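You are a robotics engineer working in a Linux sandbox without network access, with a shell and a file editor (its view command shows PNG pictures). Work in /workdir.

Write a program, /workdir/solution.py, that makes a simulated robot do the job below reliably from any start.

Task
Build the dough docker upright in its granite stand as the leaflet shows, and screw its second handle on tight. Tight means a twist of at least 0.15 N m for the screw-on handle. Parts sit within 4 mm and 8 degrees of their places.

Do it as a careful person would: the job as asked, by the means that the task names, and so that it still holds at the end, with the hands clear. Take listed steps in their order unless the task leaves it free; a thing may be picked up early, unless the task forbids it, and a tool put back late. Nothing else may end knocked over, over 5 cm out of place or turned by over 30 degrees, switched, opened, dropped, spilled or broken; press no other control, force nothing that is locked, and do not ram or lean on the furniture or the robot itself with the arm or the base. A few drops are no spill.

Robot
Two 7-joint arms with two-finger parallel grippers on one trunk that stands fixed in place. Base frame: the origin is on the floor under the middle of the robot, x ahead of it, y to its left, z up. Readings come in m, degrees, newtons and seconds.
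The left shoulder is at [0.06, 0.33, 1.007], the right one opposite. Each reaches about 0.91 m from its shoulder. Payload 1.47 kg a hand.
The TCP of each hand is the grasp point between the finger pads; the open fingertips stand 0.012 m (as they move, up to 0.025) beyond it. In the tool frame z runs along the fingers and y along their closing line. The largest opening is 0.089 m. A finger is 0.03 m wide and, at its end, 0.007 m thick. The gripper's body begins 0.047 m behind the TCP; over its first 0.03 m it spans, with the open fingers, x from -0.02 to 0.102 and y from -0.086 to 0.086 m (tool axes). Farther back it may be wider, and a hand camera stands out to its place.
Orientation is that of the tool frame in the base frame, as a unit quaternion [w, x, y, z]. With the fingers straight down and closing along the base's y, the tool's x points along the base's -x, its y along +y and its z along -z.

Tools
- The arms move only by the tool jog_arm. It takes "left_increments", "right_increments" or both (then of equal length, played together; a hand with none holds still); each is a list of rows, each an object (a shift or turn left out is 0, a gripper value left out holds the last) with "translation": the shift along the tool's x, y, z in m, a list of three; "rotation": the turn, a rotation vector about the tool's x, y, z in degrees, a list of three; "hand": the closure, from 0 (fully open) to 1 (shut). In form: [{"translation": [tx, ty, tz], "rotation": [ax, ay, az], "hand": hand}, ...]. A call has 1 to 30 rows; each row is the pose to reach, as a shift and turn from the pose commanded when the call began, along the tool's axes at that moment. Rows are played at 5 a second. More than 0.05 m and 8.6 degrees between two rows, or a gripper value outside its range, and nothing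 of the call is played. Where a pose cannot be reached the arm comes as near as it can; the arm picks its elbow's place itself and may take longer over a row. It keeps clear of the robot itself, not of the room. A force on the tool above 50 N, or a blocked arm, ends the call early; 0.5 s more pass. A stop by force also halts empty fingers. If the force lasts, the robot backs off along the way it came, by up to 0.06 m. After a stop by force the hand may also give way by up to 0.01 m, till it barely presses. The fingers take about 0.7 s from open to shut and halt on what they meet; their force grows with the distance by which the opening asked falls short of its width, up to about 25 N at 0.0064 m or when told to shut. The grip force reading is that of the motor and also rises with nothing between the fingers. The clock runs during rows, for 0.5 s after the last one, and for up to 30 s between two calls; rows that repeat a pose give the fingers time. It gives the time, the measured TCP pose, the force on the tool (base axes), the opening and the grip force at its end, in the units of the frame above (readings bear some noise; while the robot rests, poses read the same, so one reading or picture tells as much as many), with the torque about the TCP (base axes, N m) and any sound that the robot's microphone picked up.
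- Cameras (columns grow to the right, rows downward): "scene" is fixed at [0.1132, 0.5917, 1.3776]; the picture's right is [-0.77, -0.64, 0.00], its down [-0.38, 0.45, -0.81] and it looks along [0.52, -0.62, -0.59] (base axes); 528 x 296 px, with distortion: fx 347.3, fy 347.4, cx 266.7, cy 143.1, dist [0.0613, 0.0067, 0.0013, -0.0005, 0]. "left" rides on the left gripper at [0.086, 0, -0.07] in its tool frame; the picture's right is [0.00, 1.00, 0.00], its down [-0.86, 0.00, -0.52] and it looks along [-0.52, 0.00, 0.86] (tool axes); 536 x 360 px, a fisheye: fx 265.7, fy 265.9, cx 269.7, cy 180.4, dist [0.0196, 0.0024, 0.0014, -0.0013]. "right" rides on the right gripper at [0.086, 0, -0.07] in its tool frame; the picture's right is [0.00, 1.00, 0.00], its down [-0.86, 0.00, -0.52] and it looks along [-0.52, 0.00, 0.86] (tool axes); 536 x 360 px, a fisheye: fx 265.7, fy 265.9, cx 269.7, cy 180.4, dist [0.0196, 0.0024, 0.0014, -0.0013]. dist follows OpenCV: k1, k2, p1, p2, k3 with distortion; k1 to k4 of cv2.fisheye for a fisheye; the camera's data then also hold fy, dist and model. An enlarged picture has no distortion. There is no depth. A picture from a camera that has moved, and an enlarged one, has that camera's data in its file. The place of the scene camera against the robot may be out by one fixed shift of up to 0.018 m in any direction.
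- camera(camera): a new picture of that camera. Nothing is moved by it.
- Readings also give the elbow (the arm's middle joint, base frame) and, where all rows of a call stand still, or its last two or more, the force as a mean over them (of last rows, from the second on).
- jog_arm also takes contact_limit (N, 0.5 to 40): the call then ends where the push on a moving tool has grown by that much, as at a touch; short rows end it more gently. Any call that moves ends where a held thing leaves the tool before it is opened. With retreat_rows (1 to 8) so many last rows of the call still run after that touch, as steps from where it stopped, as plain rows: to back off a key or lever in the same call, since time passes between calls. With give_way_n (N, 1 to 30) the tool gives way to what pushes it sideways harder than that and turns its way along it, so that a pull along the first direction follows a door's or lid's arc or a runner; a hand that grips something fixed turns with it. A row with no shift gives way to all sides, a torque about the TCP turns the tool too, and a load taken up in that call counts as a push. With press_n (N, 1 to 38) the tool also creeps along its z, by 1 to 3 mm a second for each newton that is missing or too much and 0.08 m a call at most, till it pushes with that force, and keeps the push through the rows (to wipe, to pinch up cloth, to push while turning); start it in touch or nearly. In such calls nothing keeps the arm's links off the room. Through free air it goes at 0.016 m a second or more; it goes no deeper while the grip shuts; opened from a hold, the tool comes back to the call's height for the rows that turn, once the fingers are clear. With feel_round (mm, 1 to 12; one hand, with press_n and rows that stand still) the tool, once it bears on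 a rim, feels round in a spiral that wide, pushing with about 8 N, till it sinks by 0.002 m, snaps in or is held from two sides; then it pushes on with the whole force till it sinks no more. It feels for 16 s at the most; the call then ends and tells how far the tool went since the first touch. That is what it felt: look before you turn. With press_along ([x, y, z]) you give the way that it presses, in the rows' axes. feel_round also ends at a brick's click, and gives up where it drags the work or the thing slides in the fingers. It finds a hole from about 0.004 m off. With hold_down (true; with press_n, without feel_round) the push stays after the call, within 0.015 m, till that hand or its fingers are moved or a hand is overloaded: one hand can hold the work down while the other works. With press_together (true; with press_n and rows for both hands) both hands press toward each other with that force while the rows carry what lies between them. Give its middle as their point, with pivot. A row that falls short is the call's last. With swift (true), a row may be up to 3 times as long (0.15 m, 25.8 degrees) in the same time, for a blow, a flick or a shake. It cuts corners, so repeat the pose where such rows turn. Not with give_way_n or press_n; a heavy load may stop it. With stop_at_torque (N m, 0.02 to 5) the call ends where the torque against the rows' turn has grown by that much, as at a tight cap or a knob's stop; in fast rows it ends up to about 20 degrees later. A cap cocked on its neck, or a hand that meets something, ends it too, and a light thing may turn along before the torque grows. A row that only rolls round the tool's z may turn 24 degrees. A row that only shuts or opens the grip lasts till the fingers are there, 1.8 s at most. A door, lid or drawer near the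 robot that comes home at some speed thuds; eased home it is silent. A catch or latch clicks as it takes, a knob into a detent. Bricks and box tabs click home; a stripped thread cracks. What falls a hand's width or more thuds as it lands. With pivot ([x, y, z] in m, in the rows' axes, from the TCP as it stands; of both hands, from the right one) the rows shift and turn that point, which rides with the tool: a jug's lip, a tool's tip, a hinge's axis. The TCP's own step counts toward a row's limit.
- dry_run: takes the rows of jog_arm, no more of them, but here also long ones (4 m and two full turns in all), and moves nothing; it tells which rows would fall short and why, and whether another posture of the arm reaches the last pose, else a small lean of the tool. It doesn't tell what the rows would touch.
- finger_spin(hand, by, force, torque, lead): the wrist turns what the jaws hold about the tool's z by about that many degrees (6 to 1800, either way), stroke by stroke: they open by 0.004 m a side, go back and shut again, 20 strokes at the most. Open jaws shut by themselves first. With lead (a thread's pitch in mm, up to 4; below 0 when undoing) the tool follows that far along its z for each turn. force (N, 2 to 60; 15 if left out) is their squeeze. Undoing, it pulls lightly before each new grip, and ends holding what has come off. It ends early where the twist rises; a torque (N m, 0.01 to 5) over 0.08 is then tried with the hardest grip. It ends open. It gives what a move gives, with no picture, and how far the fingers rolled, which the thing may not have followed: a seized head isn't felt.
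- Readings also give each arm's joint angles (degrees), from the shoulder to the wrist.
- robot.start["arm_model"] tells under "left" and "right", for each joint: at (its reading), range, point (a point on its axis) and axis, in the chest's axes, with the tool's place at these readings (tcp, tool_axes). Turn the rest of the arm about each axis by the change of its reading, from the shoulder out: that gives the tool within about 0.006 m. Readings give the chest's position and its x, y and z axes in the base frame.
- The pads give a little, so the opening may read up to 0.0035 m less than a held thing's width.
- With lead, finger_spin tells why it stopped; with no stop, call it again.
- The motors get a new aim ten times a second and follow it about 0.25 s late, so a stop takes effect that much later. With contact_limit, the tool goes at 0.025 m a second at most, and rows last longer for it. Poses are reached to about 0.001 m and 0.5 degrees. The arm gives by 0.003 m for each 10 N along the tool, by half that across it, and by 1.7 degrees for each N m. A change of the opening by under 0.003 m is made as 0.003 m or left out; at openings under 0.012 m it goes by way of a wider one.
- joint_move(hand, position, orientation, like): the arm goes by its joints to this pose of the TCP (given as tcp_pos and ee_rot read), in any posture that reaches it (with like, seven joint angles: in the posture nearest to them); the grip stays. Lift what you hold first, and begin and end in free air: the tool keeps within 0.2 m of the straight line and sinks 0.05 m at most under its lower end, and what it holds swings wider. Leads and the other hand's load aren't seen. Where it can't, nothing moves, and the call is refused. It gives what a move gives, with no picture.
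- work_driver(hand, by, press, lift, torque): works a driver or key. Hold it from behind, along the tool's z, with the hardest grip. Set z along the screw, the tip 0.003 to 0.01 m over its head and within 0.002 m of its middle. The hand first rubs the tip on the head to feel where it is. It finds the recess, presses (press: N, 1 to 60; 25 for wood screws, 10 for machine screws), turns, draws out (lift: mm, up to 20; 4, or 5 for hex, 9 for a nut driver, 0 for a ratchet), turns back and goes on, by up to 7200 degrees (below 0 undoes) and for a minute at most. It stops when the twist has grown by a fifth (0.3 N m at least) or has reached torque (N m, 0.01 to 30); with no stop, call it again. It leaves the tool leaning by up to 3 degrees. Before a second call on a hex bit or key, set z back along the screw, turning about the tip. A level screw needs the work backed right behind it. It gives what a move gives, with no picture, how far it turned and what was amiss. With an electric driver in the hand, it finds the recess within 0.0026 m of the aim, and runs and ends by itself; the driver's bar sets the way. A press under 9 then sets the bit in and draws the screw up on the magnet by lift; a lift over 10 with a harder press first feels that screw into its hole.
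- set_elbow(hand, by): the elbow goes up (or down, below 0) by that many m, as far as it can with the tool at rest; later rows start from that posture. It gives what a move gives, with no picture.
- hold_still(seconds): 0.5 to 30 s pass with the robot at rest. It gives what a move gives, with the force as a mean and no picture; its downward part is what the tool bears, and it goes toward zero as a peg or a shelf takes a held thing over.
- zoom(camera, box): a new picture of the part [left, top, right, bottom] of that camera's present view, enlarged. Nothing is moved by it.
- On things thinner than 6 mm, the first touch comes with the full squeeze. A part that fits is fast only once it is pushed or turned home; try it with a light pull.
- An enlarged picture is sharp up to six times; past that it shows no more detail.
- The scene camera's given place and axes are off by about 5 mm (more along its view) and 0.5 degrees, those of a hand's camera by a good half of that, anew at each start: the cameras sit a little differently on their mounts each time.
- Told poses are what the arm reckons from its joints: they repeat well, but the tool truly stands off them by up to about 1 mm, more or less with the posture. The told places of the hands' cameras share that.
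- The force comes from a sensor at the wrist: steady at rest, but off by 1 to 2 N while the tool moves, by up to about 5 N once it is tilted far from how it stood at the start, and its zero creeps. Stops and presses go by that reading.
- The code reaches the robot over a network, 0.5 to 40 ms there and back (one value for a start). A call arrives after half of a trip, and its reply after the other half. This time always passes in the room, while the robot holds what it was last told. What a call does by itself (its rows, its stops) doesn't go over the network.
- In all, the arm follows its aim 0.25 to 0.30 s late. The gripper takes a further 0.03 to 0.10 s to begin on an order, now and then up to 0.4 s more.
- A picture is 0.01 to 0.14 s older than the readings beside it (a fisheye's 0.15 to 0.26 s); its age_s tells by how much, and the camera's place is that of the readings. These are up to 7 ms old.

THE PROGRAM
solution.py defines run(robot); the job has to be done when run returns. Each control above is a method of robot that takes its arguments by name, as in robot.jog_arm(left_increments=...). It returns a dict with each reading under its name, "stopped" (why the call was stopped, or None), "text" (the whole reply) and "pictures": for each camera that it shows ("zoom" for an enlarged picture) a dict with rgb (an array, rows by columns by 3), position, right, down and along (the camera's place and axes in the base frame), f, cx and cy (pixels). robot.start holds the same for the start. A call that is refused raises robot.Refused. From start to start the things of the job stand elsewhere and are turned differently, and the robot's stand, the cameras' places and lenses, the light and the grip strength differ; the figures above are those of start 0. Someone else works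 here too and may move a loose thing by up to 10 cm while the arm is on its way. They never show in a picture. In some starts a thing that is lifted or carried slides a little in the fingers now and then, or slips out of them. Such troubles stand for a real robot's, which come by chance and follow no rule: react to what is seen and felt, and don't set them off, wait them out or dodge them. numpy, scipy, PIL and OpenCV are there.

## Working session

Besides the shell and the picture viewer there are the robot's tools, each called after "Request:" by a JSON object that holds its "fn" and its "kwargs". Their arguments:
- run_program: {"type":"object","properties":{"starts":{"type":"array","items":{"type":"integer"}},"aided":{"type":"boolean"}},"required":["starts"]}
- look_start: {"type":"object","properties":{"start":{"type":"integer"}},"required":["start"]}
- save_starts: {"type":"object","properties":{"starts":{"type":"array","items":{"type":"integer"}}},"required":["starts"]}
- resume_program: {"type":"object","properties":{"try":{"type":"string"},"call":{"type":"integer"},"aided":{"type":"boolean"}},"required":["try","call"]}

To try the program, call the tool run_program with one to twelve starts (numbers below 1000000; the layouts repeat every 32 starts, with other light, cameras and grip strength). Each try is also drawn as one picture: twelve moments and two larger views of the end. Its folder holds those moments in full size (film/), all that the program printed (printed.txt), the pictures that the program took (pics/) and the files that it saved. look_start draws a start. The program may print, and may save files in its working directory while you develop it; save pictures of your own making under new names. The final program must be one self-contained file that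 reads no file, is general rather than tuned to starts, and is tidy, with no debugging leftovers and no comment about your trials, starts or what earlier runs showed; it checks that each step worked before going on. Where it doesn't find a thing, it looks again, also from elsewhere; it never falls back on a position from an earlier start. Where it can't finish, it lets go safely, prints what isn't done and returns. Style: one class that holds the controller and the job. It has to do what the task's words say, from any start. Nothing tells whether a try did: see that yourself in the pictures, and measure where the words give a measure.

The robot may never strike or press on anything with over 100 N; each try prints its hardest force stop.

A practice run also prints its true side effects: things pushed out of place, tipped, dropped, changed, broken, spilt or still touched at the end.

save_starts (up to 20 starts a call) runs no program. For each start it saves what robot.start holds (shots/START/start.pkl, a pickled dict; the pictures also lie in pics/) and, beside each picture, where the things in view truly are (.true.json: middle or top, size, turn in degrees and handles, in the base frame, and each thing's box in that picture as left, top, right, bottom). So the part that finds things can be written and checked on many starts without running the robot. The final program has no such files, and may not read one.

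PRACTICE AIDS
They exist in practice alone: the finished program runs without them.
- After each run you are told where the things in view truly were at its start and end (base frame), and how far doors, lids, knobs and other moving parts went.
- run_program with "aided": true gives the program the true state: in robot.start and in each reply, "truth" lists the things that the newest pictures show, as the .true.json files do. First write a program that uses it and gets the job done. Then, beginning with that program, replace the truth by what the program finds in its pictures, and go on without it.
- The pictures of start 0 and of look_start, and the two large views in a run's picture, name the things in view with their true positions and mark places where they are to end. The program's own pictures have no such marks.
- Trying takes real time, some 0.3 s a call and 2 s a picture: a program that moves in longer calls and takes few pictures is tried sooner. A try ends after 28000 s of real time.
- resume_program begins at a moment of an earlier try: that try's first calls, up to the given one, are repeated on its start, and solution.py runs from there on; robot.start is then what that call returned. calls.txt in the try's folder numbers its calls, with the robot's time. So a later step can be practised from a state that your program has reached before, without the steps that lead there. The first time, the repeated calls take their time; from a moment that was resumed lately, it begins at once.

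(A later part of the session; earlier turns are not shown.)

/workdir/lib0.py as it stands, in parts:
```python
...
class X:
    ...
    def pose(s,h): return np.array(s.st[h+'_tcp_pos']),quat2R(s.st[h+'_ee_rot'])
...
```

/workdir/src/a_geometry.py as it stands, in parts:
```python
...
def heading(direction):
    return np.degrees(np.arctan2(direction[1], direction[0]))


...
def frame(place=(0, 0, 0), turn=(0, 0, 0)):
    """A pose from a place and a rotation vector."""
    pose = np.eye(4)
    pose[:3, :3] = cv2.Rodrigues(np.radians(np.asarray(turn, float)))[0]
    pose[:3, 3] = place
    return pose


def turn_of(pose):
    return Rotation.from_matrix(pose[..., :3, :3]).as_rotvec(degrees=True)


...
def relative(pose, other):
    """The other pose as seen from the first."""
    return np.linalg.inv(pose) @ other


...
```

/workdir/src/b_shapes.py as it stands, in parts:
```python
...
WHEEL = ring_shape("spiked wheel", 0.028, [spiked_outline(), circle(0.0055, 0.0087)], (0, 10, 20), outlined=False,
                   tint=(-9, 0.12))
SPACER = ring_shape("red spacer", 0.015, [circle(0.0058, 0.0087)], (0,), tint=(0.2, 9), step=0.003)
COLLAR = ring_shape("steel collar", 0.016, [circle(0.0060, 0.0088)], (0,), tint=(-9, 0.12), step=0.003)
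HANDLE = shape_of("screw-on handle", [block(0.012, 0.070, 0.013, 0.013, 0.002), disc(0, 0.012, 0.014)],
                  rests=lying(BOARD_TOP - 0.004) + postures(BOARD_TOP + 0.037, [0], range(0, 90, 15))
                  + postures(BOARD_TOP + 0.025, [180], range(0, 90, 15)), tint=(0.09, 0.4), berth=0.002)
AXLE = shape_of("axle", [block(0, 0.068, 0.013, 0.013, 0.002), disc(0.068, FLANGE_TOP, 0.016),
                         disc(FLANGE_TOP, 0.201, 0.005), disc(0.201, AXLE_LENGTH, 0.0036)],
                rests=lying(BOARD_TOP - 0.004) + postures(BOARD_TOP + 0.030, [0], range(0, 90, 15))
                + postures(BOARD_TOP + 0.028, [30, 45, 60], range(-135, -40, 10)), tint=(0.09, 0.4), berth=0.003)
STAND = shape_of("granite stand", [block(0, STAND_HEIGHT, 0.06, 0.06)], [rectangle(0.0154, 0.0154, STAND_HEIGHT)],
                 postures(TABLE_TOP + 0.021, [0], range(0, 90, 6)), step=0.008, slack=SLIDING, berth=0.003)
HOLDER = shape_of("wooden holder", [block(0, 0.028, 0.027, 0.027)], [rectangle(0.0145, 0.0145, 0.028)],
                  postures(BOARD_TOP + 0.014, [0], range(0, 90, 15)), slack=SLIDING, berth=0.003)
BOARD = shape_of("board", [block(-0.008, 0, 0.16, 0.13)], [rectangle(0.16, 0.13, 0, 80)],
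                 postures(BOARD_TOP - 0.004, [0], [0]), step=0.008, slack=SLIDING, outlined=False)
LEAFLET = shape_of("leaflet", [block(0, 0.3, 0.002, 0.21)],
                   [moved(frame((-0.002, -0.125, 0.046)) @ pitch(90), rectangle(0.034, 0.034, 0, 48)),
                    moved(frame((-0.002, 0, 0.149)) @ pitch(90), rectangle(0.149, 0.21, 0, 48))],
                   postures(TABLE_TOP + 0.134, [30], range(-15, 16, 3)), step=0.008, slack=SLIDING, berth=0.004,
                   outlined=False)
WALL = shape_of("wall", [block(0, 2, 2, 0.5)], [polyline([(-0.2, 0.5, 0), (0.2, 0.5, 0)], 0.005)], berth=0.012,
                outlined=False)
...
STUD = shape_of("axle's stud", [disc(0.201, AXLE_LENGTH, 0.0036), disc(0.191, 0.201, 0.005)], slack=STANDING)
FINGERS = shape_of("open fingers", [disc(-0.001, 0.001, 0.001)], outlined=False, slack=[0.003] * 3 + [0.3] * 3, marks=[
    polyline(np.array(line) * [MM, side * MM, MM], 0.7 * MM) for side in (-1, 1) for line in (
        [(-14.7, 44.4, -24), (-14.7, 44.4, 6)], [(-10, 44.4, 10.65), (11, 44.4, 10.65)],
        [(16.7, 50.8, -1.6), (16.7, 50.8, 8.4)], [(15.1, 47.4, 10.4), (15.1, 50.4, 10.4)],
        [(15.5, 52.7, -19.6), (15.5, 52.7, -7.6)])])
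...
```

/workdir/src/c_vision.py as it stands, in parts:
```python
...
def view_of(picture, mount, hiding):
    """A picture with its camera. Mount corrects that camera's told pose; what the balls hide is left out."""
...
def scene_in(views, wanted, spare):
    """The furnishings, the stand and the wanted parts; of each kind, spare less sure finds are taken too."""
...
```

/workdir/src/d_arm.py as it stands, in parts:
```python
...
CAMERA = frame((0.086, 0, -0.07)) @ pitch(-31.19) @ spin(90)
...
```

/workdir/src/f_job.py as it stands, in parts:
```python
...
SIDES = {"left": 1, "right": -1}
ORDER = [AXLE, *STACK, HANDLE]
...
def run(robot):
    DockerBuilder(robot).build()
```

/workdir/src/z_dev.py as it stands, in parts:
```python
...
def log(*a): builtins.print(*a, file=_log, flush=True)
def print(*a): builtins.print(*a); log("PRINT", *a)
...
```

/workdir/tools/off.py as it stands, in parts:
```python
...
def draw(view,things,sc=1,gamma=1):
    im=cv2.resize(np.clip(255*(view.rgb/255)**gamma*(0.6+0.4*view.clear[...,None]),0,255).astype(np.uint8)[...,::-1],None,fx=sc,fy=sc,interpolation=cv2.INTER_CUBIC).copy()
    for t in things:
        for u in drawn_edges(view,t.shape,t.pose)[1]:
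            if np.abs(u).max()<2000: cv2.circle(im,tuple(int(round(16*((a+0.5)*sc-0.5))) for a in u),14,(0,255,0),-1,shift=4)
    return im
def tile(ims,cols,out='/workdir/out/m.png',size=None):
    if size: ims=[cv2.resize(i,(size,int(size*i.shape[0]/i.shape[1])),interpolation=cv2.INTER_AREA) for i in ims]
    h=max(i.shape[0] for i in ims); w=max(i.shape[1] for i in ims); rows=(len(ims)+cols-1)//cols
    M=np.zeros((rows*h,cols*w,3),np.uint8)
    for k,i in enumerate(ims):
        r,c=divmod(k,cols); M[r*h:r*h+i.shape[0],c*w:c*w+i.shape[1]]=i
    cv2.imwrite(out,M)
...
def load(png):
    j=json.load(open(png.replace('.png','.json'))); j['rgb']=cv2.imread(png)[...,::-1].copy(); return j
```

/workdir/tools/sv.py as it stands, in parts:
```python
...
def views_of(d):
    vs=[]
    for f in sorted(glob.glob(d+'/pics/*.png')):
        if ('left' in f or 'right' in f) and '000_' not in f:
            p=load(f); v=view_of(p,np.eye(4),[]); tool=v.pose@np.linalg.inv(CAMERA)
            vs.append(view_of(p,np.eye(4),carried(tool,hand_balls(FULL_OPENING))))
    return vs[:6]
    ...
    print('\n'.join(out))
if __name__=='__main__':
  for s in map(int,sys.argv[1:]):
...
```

```bash
cd /workdir; head -78 runs/016_start13/log.txt | cut -c1-200; ls runs/016_start13/pics | grep png | head -14 | tr '\n' ' '
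```

```text
1 jog_arm l {'n': 1} t 0.8 [0.3777, 0.1031, 1.1003] q [58, -18, -18, 112, -6, 85, -139] w 0.0888 F [0.2, -0.2, -0.2] Tz 0.0 
2 jog_arm r {'n': 4} t 2.2 [0.5762, -0.2911, 1.1001] q [122, -37, -88, 82, -37, 97, -151] w 0.0888 F [0.1, -0.2, -0.1] Tz 0.0 
3 joint_move l {'like': [-6.64, -26.36, -0.0, 121.57, 1.83, 69.89, -7.07]} t 5.6 [0.4596, 0.3705, 1.1196] q [-6, -26, -1, 122, 1, 70, -7] w 0.0888 F [0.0, -0.2, -0.2] Tz 0.01 
4 jog_arm l {'n': 1, 'hand': 0.0} t 6.4 [0.46, 0.37, 1.1203] q [-6, -26, -1, 122, 1, 70, -7] w 0.0888 F [0.1, -0.2, -0.2] Tz 0.01 
5 hold_still l {} t 7.4 [0.46, 0.3701, 1.1202] q [-6, -26, -1, 122, 1, 70, -7] w 0.0888 F [0.18, -0.25, -0.19] Tz 0.02 
6 zoom left {'box': [120, 215, 200, 320]}
7 zoom left {'box': [340, 215, 420, 320]}
    best_fit open fingers [0.4597 0.3701 1.112 ] sup 0.87 tilt 165.2 hd -0.3 
  > calibrate [-0.3742  2.2494 -8.0903] [ 0.1452  0.1371 -0.2561] cpu 0.7
8 joint_move r {'like': [-6.67, -26.42, -0.0, 121.62, 1.83, 69.9, -7.05]} t 11.7 [0.4598, -0.3698, 1.1203] q [-6, -26, 0, 122, 2, 70, -7] w 0.0888 F [-0.2, 0.1, 0.1] Tz 0.0 
9 jog_arm r {'n': 1, 'hand': 0.0} t 12.4 [0.4598, -0.3699, 1.1201] q [-6, -26, 0, 122, 2, 70, -7] w 0.0888 F [-0.2, 0.1, 0.1] Tz 0.01 
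10 hold_still r {} t 13.5 [0.4598, -0.3699, 1.1202] q [-6, -26, 0, 122, 2, 70, -7] w 0.0888 F [-0.15, -0.01, 0.07] Tz 0.01 
11 zoom right {'box': [120, 215, 200, 320]}
12 zoom right {'box': [340, 215, 420, 320]}
    best_fit open fingers [ 0.4601 -0.3662  1.1251] sup 0.85 tilt 165.0 hd -0.3 
  > calibrate [ 3.4196 -0.9489  4.7362] [ 0.0945 -0.0111 -0.5111] cpu 0.5
13 jog_arm r {'n': 1, 'hand': 0.0} t 14.8 [0.4598, -0.3699, 1.1202] q [-6, -26, 0, 122, 2, 70, -7] w 0.0888 F [-0.2, 0.0, 0.0] Tz 0.0 
14 joint_move r {'like': [-4.22, -15.15, 0.0, 123.57, 1.3, 56.62, -4.77]} t 16.0 [0.5202, -0.3598, 1.0499] q [-5, -15, 1, 123, 2, 57, -5] w 0.0888 F [-0.2, -0.2, -0.1] Tz 0.02 
15 hold_still r {} t 17.0 [0.5201, -0.3601, 1.0503] q [-5, -15, 1, 123, 2, 57, -5] w 0.0888 F [-0.21, -0.1, 0.01] Tz 0.0 
16 camera right {}
17 joint_move r {'like': [2.03, 4.61, -0.0, 112.34, -2.48, 28.09, 3.87]} t 18.6 [0.6802, -0.3098, 1.0494] q [-3, 5, 5, 112, -3, 28, 4] w 0.0888 F [-0.3, 0.0, -0.1] Tz 0.0 
18 hold_still r {} t 19.6 [0.68, -0.3102, 1.0498] q [-3, 5, 5, 112, -3, 28, 4] w 0.0888 F [-0.17, 0.0, -0.03] Tz 0.0 
19 camera right {}
20 joint_move r {'like': [22.8, 2.82, 0.0, 109.02, 1.35, 43.19, -2.96]} t 21.6 [0.6009, -0.1013, 1.0497] q [8, 3, 16, 109, 0, 43, -2] w 0.0888 F [-0.1, -0.1, 0.0] Tz -0.01 
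21 hold_still r {} t 22.6 [0.6008, -0.1012, 1.0496] q [8, 3, 16, 109, 0, 43, -2] w 0.0888 F [-0.08, 0.0, -0.02] Tz -0.01 
22 camera right {}
23 joint_move r {'like': [-6.67, -26.42, -0.0, 121.62, 1.83, 69.9, -7.05]} t 24.1 [0.4605, -0.3724, 1.1201] q [-6, -26, -1, 122, 2, 70, -7] w 0.0888 F [-0.2, -0.2, 0.1] Tz 0.0 
24 jog_arm l {'n': 1, 'hand': 0.0} t 24.8 [0.4601, 0.3702, 1.1201] q [-6, -26, -1, 122, 1, 70, -7] w 0.0888 F [0.0, -0.4, -0.2] Tz 0.02 
25 joint_move l {'like': [-4.19, -15.09, 0.0, 123.51, 1.31, 56.61, -4.79]} t 25.9 [0.5199, 0.3593, 1.0502] q [-5, -15, 1, 123, 2, 57, -5] w 0.0888 F [0.4, -0.3, -0.5] Tz 0.01 
26 hold_still l {} t 26.9 [0.5199, 0.3594, 1.0504] q [-5, -15, 1, 124, 2, 57, -5] w 0.0888 F [0.16, -0.2, -0.33] Tz 0.0 
27 camera left {}
28 joint_move l {'like': [2.06, 4.66, -0.0, 112.27, -2.47, 28.1, 3.84]} t 28.4 [0.6798, 0.31, 1.05] q [-2, 5, 4, 112, -3, 28, 4] w 0.0888 F [0.2, -0.1, -0.6] Tz 0.01 
29 hold_still l {} t 29.4 [0.6797, 0.3102, 1.0502] q [-2, 5, 4, 112, -3, 28, 4] w 0.0888 F [0.13, -0.11, -0.25] Tz 0.01 
30 camera left {}
31 joint_move l {'like': [22.82, 2.85, 0.0, 108.97, 1.37, 43.2, -3.0]} t 30.6 [0.5991, 0.0987, 1.0501] q [8, 3, 15, 109, 0, 43, -2] w 0.0888 F [-1.0, -0.3, -0.4] Tz 0.04 
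32 hold_still l {} t 31.6 [0.6003, 0.1002, 1.0501] q [8, 3, 15, 109, 0, 43, -2] w 0.0888 F [0.06, -0.34, -0.36] Tz 0.02 
33 camera left {}
    scene_in board [ 0.5806 -0.3359  0.7434] sup 0.70 tilt 0.1 hd 0.4 
    scene_in board [0.5913 0.317  0.744 ] sup 0.60 tilt 0.2 hd 0.0 
    scene_in wall [ 0.6206 -1.0941  1.7397] sup 0.79 tilt 0.1 hd -0.1 
    scene_in leaflet [0.8625 0.0041 0.8742] sup 0.83 tilt 29.9 hd 4.4 
    scene_in wooden holder [ 0.6796 -0.4052  0.7625] sup 0.61 tilt 0.0 hd 0.6 
    scene_in granite stand [ 0.6427 -0.0366  0.7607] sup 0.80 tilt 0.0 hd 2.6 ERR [ 1.7  1.4 -0.3] T0 Y93.0
    scene_in axle [ 0.8004 -0.3062  0.8467] sup 0.65 tilt 0.7 hd 31.5 ERR [1.4 0.8 1.7] T0 Y119.0
    scene_in screw-on handle [ 0.6766 -0.2624  0.762 ] sup 0.64 tilt 90.3 hd -34.0 
    scene_in spiked wheel [0.5616 0.3598 0.7534] sup 0.72 tilt 2.8 hd 0.7 ERR [0.6 1.8 1.4] T0 Y179.0
    scene_in spiked wheel [0.7151 0.3738 0.7525] sup 0.72 tilt 1.6 hd 3.2 ERR [0.1 1.8 0.5] T0 Y34.0
    scene_in spiked wheel [0.5447 0.2017 0.7521] sup 0.71 tilt 1.5 hd 9.1 ERR [0.7 1.7 0.1] T0 Y-52.0
    scene_in spiked wheel [0.6222 0.4449 0.7512] sup 0.67 tilt 0.5 hd 23.1 ERR [ 0.2  1.9 -0.8] T0 Y83.0
    scene_in spiked wheel [0.4252 0.1914 0.7505] sup 0.60 tilt 14.9 hd 150.0 ERR [ 1.2  1.4 -0.5] T18 Y-90.0
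    scene_in spiked wheel [0.4297 0.3349 0.7515] sup 0.55 tilt 19.6 hd 179.6 ERR [ 1.7  1.9 -0.5] T21 Y1.0
    scene_in spiked wheel [0.4401 0.4175 0.753 ] sup 0.50 tilt 2.5 hd -0.6 ERR [1.1 1.5 1. ] T0 Y1.0
    scene_in red spacer [ 0.6167 -0.1973  0.7492] sup 0.84 tilt 24.2 hd 134.8 ERR [ 1.7  0.7 -0.8] T21 Y66.0
    scene_in red spacer [ 0.4768 -0.2448  0.7517] sup 0.80 tilt 7.1 hd 90.7 ERR [ 0.8  1.2 -0.3] T0 Y18.0
    scene_in red spacer [ 0.5599 -0.2032  0.7509] sup 0.79 tilt 29.7 hd 135.5 ERR [ 1.9  0.8 -0.1] T30 Y-168.0
    scene_in red spacer [ 0.644  -0.3492  0.7529] sup 0.78 tilt 0.2 hd -0.0 ERR [1.  0.8 0.9] T0 Y75.0
    scene_in red spacer [ 0.4235 -0.1776  0.7438] sup 0.73 tilt 5.0 hd 0.0 ERR [ 1.5  1.4 -0.2] T0 Y127.0
    scene_in red spacer [ 0.6238 -0.3002  0.7531] sup 0.73 tilt 3.9 hd 0.1 ERR [1.8 0.8 1.1] T0 Y177.0
    scene_in steel collar [ 0.4539 -0.4171  0.7502] sup 0.67 tilt 5.4 hd -0.1 ERR [ 0.9  0.9 -1.8] T0 Y-98.0
    cpu scene_in 45.0
34 joint_move l {'like': [-6.64, -26.36, -0.0, 121.57, 1.83, 69.89, -7.07]} t 63.0 [0.4595, 0.3703, 1.1197] q [-5, -27, -1, 122, 1, 69, -6] w 0.0888 F [-0.5, 0.0, -0.5] Tz 0.02 
35 jog_arm r {'n': 1, 'hand': 0.0} t 64.5 [0.4598, -0.37, 1.1199] q [-6, -26, -1, 122, 2, 70, -7] w 0.0888 F [0.0, -0.2, -0.2] Tz 0.01 
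36 joint_move r {'like': [13.94, 14.72, -0.0, 108.73, -66.4, 35.46, 93.59]} t 67.8 [0.6996, -0.2471, 0.9906] q [15, 15, -1, 109, -66, 35, 94] w 0.0888 F [-0.2, -0.1, 0.1] Tz 0.02 
37 hold_still r {} t 68.8 [0.6994, -0.2474, 0.9907] q [15, 15, -1, 109, -66, 35, 94] w 0.0888 F [-0.12, -0.16, 0.03] Tz 0.03 
38 zoom right {'box': [190, 65, 345, 220]}
    best_fit axle [ 0.7997 -0.3076  0.8449] sup 0.64 tilt 0.3 hd 33.1 ERR [ 0.7 -0.6 -0.1] T0 Y119.0
    settled axle [ 0.7997 -0.3075  0.8452] sup 0.61 tilt 0.0 hd 30.6 ERR [ 0.7 -0.5  0.2] T0 Y119.0
PRINT axle: it isn't where it was seen
39 jog_arm r {'n': 1, 'hand': 0.0} t 69.8 [0.6994, -0.2474, 0.9907] q [15, 15, -1, 109, -66, 35, 94] w 0.0888 F [-0.1, -0.2, 0.0] Tz 0.03 
40 jog_arm r {'n': 2} t 70.9 [0.6592, -0.2251, 1.0293] q [17, 6, 1, 114, -62, 40, 92] w 0.0888 F [-0.2, 0.1, 0.0] Tz 0.0 
41 jog_arm r {'n': 1, 'hand': 0.0} t 71.6 [0.6595, -0.2251, 1.0291] q [17, 6, 1, 114, -62, 40, 91] w 0.0888 F [-0.1, 0.0, -0.2] Tz 0.0 
42 joint_move r {'like': [-5.41, -18.82, -0.0, 126.87, 1.66, 57.02, -6.11]} t 74.7 [0.5006, -0.3667, 1.0498] q [-5, -19, 0, 127, 2, 57, -6] w 0.0888 F [-0.1, 0.1, -0.3] Tz 0.0 
43 hold_still r {} t 75.7 [0.5008, -0.3667, 1.05] q [-5, -19, 0, 127, 2, 57, -6] w 0.0888 F [-0.02, 0.03, -0.14] Tz -0.01 
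44 camera right {}
45 joint_move r {'like': [-0.49, 7.08, 0.0, 109.29, 0.58, 28.63, -0.89]} t 77.5 [0.6933, -0.3344, 1.0493] q [-3, 7, 3, 109, 0, 29, -1] w 0.0888 F [-0.3, 0.1, -0.4] Tz -0.02 
46 hold_still r {} t 78.5 [0.6931, -0.3344, 1.05] q [-3, 7, 3, 109, 0, 29, 0] w 0.0888 F [-0.11, -0.11, -0.24] Tz 0.0 
47 camera right {}
48 joint_move r {'like': [21.7, 6.67, -0.0, 104.31, 2.0, 44.07, -4.4]} t 81.0 [0.6229, -0.1024, 1.0488] q [22, 7, 0, 105, 2, 44, -5] w 0.0888 F [-0.1, -0.1, -0.2] Tz 0.0 
000_left.png 000_right.png 000_scene.png 007_zoom.png 008_zoom.png 013_zoom.png 014_zoom.png 019_right.png 022_right.png 026_right.png 031_left.png 035_left.png 038_left.png 045_zoom.png 
```

```bash
cd /workdir && cat > tools/lk.py <<'EOF'
from off import *
SH={s.name:s for s in (WHEEL,SPACER,COLLAR,HANDLE,AXLE,STAND,HOLDER,BOARD,LEAFLET,WALL,STUD,FINGERS)}
def rundir(n,s=None): return sorted(glob.glob(f'/workdir/runs/{int(n):03d}_start{s if s is not None else "*"}'))[0]
def looks(d):
    L=pickle.load(open(d+'/looks.pkl','rb'))
    nums=[int(l.split()[0]) for l in open(d+'/log.txt') if len(l.split())>1 and l.split()[1] in('zoom','camera') and 'REFUSED' not in l]
    fs=[f for f in sorted(glob.glob(d+'/pics/*.png'),key=lambda f:int(f.split('/')[-1].split('_')[0])) if not f.split('/')[-1].startswith('000_')]
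    m=dict(zip(nums[::-1],fs[::-1])) if len(fs)>=len(nums) else dict(zip(nums,fs))
    for l in L:
        for v in l['views']: v['file']=m.get(v['number'])
        l['n']=l['views'][-1]['number']
    return L
def vw(l): return [view_of(load(v['file']),v['mount'],v['hiding']) for v in l['views']]
def things(l): return [Record(shape=SH[n],pose=p,support=s) for n,p,s in l['found']]
if __name__=='__main__':
    d=rundir(sys.argv[1]); L=looks(d); want=[int(a) for a in sys.argv[2:] if a.isdigit()]; names=[a for a in sys.argv[2:] if not a.isdigit()]
    ims=[]
    for n in sorted({l['n'] for l in L}):
        ls=[l for l in L if l['n']==n]
        if want and n not in want: continue
        if names and not any(a in l['kind']+l['found'][0][0] for l in ls for a in names if l['kind']!='scene_in' or a=='scene'): continue
        if any(l['kind']=='settled' for l in ls): ls=[l for l in ls if l['kind']=='settled']
        for v in vw(ls[0]):
            im=draw(v,[t for l in ls for t in things(l)],gamma=0.8); cv2.putText(im,f"{n} "+' '.join('%.2f'%t.support for l in ls for t in things(l)[:2]),(5,25),0,0.8,(0,255,255),2); ims.append(im)
    k=len(ims); tile(ims,min(k,3) if k<=6 else 4 if k<=12 else 5,size=None if k<=6 else 400 if k<=12 else 320)
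EOF
python - <<'EOF'
import sys; sys.path.insert(0,'tools')
from lk import *
L=looks(rundir(16))
for l in L[:12]:
    v=vw(l)[-1]; told=v.pose@np.linalg.inv(l['views'][-1]['mount']); M=relative(l['tool']@CAMERA,told); print(l['n'],l['kind'],(M[:3,3]*1000).round(2),turn_of(M).round(2))
import cProfile,pstats
l=[l for l in L if l['kind']=='scene_in'][0]; vs=vw(l)
cProfile.run('r=scene_in(vs,ORDER,0)','/tmp/prof'); pstats.Stats('/tmp/prof').sort_stats('cumtime').print_stats(22)
EOF
```

```text
7 best_fit [ 0.3  -0.98  0.98] [0.05 0.02 0.09]
12 best_fit [-0.55 -0.6  -0.23] [-0.05 -0.01  0.08]
33 scene_in [ 0.2  -0.84  1.1 ] [ 0.08 -0.07  0.09]
38 best_fit [-0.57 -0.01 -0.65] [0.11 0.05 0.04]
38 settled [-0.57 -0.01 -0.65] [0.11 0.05 0.04]
61 scene_in [-0.1  -0.8   0.68] [ 0.09 -0.04  0.  ]
66 best_fit [-0.02  0.23 -0.95] [ 0.09 -0.03  0.06]
66 settled [-0.02  0.23 -0.95] [ 0.09 -0.03  0.06]
89 scene_in [-0.58 -0.9   0.75] [0.04 0.03 0.05]
94 best_fit [-0.41 -0.01 -0.45] [ 0.03 -0.07 -0.06]
94 settled [-0.41 -0.01 -0.45] [ 0.03 -0.07 -0.06]
117 scene_in [-0.16 -0.83  1.  ] [ 0.07 -0.08  0.07]
Fri Dec 25 09:59:29 2026    /tmp/prof

         10260004 function calls (10253508 primitive calls) in 61.505 seconds

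   Ordered by: cumulative time
   List reduced from 178 to 22 due to restriction <22>

   ncalls  tottime  percall  cumtime  percall filename:lineno(function)
        1    0.000    0.000   61.505   61.505 {built-in method builtins.exec}
        1    0.000    0.000   61.505   61.505 <string>:1(<module>)
        1    0.000    0.000   61.505   61.505 /workdir/src/c_vision.py:235(scene_in)
       10    0.016    0.002   61.438    6.144 /workdir/src/c_vision.py:199(find)
     3579    3.020    0.001   48.583    0.014 /workdir/src/c_vision.py:135(match)
       10    0.225    0.022   44.656    4.466 /workdir/src/c_vision.py:180(likely_places)
    14076    0.788    0.000   31.022    0.002 /workdir/src/c_vision.py:75(drawn_edges)
    14076    4.358    0.000   23.207    0.002 /workdir/src/c_vision.py:59(visible_edges)
    44012   14.389    0.000   17.177    0.000 /workdir/src/c_vision.py:19(project)
       52    0.009    0.000   16.136    0.310 /workdir/src/c_vision.py:148(best_fit)
        4    0.000    0.000    9.616    2.404 /workdir/src/c_vision.py:237(one)
  6548/52    0.005    0.000    8.139    0.157 {built-in method builtins.max}
      190    0.001    0.000    8.137    0.043 /workdir/src/c_vision.py:152(<genexpr>)
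      138    0.628    0.005    8.136    0.059 /workdir/src/c_vision.py:102(fit)
    56938    0.515    0.000    6.626    0.000 /workdir/src/a_geometry.py:34(grid)
    13988    1.796    0.000    5.720    0.000 /workdir/src/c_vision.py:39(contrast)
    10910    5.543    0.001    5.543    0.001 /workdir/src/a_geometry.py:117(distance_outside)
    19196    0.517    0.000    4.119    0.000 /workdir/src/c_vision.py:31(sample)
    19196    3.206    0.000    3.206    0.000 {remap}
       10    0.285    0.028    3.123    0.312 /workdir/src/c_vision.py:164(has_tint)
```

```bash
cd /workdir && python - <<'EOF'
import sys; sys.path.insert(0,'tools')
from lk import *
L=looks(rundir(16))
for l in L[:9]:
    told=l['views'][-1]['pose']@np.linalg.inv(l['views'][-1]['mount']); print(l['n'],l['kind'],((told-l['tool']@CAMERA)[:3,3]*1000).round(2), l['tool'][:3,3])
m=pickle.load(open('runs/007_start13/meta.pkl','rb'))
for e in m[::2]:
    T=np.eye(4); T[:3,3],T[:3,:3]=e['pose']; told=view_of(e['pic'],np.eye(4),[]).pose; print(e['h'],e['tag'],((told-T@CAMERA)[:3,3]*1000).round(2),(relative(T@CAMERA,told)[:3,3]*1000).round(2),turn_of(relative(T@CAMERA,told)).round(2),T[:3,3],heading(T[:3,0]).round())
for s in range(16):
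    st=pickle.load(open(f'shots/{s}/start.pkl','rb')); o=[]
    for h in SIDES:
        T=frame(st[h+'_tcp_pos']); T[:3,:3]=Rotation.from_quat(np.roll(st[h+'_ee_rot'],-1)).as_matrix(); told=view_of(st['pictures'][h],np.eye(4),[]).pose; o.append(((told-T@CAMERA)[:3,3]*1000).round(2))
    print(s,*o)
EOF
```

```text
7 best_fit [ 0.66 -0.3  -1.21] [0.46   0.3701 1.1202]
12 best_fit [0.64 0.55 0.06] [ 0.4598 -0.3699  1.1202]
33 scene_in [ 0.57 -0.48 -1.19] [0.6003 0.1002 1.0501]
38 best_fit [0.11 0.59 0.62] [ 0.6994 -0.2474  0.9907]
38 settled [0.11 0.59 0.62] [ 0.6994 -0.2474  0.9907]
61 scene_in [ 0.7  -0.21 -0.77] [0.6079 0.1002 1.0499]
66 best_fit [-0.24  0.46  0.83] [ 0.7421 -0.2052  0.9907]
66 settled [-0.24  0.46  0.83] [ 0.7421 -0.2052  0.9907]
89 scene_in [ 0.98  0.19 -0.84] [0.6015 0.0977 1.0501]
right ba [0.02 0.65 0.84] [-0.65 -0.02 -0.84] [0.09 0.01 0.06] [ 0.5637 -0.2506  1.0065] -0.0
right ba [0.34 0.61 0.61] [-0.61 -0.47 -0.51] [ 0.02 -0.    0.09] [ 0.5074 -0.2502  0.9706] -0.0
right ba [-0.    0.85  0.67] [-0.   -0.63 -0.88] [ 0.12 -0.08  0.09] [ 0.6004 -0.2196  0.9868] 90.0
right ba [0.01 0.78 0.79] [-0.54 -0.23 -0.95] [ 0.07  0.03 -0.  ] [ 0.641  -0.209   1.0028] 45.0
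right ba [0.4  0.53 0.6 ] [-0.66  0.1  -0.6 ] [ 0.11  0.03 -0.  ] [ 0.5739 -0.2242  0.9454] -45.0
right ba [0.16 0.52 0.87] [-0.39  0.38 -0.88] [0.08 0.05 0.  ] [ 0.5812 -0.218   0.9764] -60.0
right fingers [0.19 0.7  0.8 ] [-0.71 -0.31 -0.76] [ 0.05 -0.02  0.04] [ 0.6001 -0.1498  1.0407] -0.0
right fingerR [0.09 0.8  1.  ] [-0.81 -0.24 -0.98] [ 0.07 -0.03  0.02] [ 0.6001 -0.1498  1.0407] -0.0
right close [0.19 0.6  0.8 ] [-0.61 -0.31 -0.76] [ 0.09 -0.04  0.02] [ 0.6006 -0.1504  1.0412] -0.0
right close [0.19 0.5  0.8 ] [-0.51 -0.31 -0.76] [ 0.09 -0.04  0.02] [ 0.6006 -0.1504  1.0412] -0.0
right close [0.19 0.5  0.8 ] [-0.51 -0.31 -0.76] [ 0.09 -0.05  0.02] [ 0.6006 -0.1504  1.0412] -0.0
right spacer [0.3  0.81 0.5 ] [-0.81  0.01 -0.59] [0.07 0.06 0.03] [ 0.4935 -0.2467  0.8583] -0.0
right collar [-0.06  0.65  0.76] [-0.65  0.16 -0.75] [ 0.08 -0.12 -0.02] [ 0.4273 -0.4178  0.8833] 0.0
right handle [0.33 0.21 0.46] [-0.38  0.31 -0.35] [-0.08 -0.   -0.  ] [ 0.6819 -0.2669  0.8606] -70.0
right holder [0.27 0.38 0.4 ] [-0.38 -0.26 -0.4 ] [ 0.01 -0.1   0.06] [ 0.6434 -0.4099  0.8658] -0.0
right stand [0.09 0.9  0.42] [-0.73 -0.53 -0.42] [-0.   -0.01  0.01] [ 0.6092 -0.0573  0.8769] 30.0
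right axle [-0.02  0.5   0.11] [ 0.5   0.09 -0.07] [ 0.08 -0.    0.04] [ 0.6604 -0.3001  0.9501] -180.0
right axle [-0.02  0.5   0.21] [ 0.5   0.18 -0.12] [0.09 0.   0.04] [ 0.6604 -0.3001  0.9501] -180.0
left ba [ 1.01 -0.07 -0.89] [ 0.07 -1.26  0.47] [ 0.04 -0.04  0.07] [0.6176 0.1998 1.0018] 0.0
left ba [ 0.55  0.12 -1.08] [ 0.3  -0.48  1.08] [ 0.03 -0.06  0.07] [0.5338 0.1738 0.9664] 45.0
left ba [ 0.52  0.07 -0.95] [ 0.52 -0.4   0.86] [ 0.04  0.   -0.03] [0.5598 0.2465 0.9743] 90.0
left ba [ 1.   -0.51 -1.02] [ 0.51 -1.18  0.8 ] [ 0.04 -0.08 -0.01] [0.5607 0.2002 0.949 ] 0.0
left ba [ 0.26 -0.25 -1.19] [-0.27 -0.26  1.18] [ 0.08 -0.06  0.02] [0.5597 0.2368 0.9759] -90.0
left ba [ 1.13 -0.33 -1.13] [ 0.32 -1.13  1.14] [-0.   -0.1   0.06] [0.5228 0.1997 0.9159] -0.0
left fingerL [ 0.8  -0.24 -1.02] [ 0.24 -0.64  1.13] [ 0.09 -0.1  -0.02] [0.7207 0.3007 1.0389] 0.0
left wheel [ 0.93  0.   -0.93] [ 0.   -0.93  0.94] [ 0.07 -0.02  0.06] [0.5243 0.3586 0.8525] 0.0
left hand [ 0.53 -0.37 -1.09] [-0.54  0.39  1.08] [ 0.05 -0.03 -0.05] [0.5002 0.1997 1.1002] -90.0
0 [ 0.6 -0.1 -1.3] [-0.36  0.5   0.47]
1 [-0.3  -0.33 -0.6 ] [0.34 0.   0.47]
2 [-0.54 -0.33 -0.77] [0.3 0.3 0.4]
3 [ 0.14 -0.44 -1.13] [0.2 0.2 0.3]
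4 [-0.5  0.5 -1.2] [-0.1 -0.4  0.6]
5 [-0.    0.67 -1.1 ] [-1.   -0.23  0.4 ]
6 [-0.2   0.37 -0.9 ] [-1.44 -0.03  0.63]
7 [-0.6   0.17 -1.  ] [-0.4  -0.43  0.4 ]
8 [-0.1   0.67 -1.1 ] [-0.9  -0.04  0.5 ]
9 [-0.4   0.17 -1.  ] [-0.9 -0.3  0.5]
10 [-0.4  0.3 -1.2] [-0.8  0.   0.4]
11 [-0.7  -0.03 -1.1 ] [ 0.1 -0.5  0.3]
12 [ 0.1   0.44 -1.1 ] [-0.5  0.9  0.2]
13 [ 0.26 -0.13 -0.87] [-0.1   0.77  0.6 ]
14 [-0.2 -0.7 -1.3] [0.06 0.2  0.43]
15 [-0.1   0.17 -0.9 ] [-0.7   0.09  0.4 ]
```

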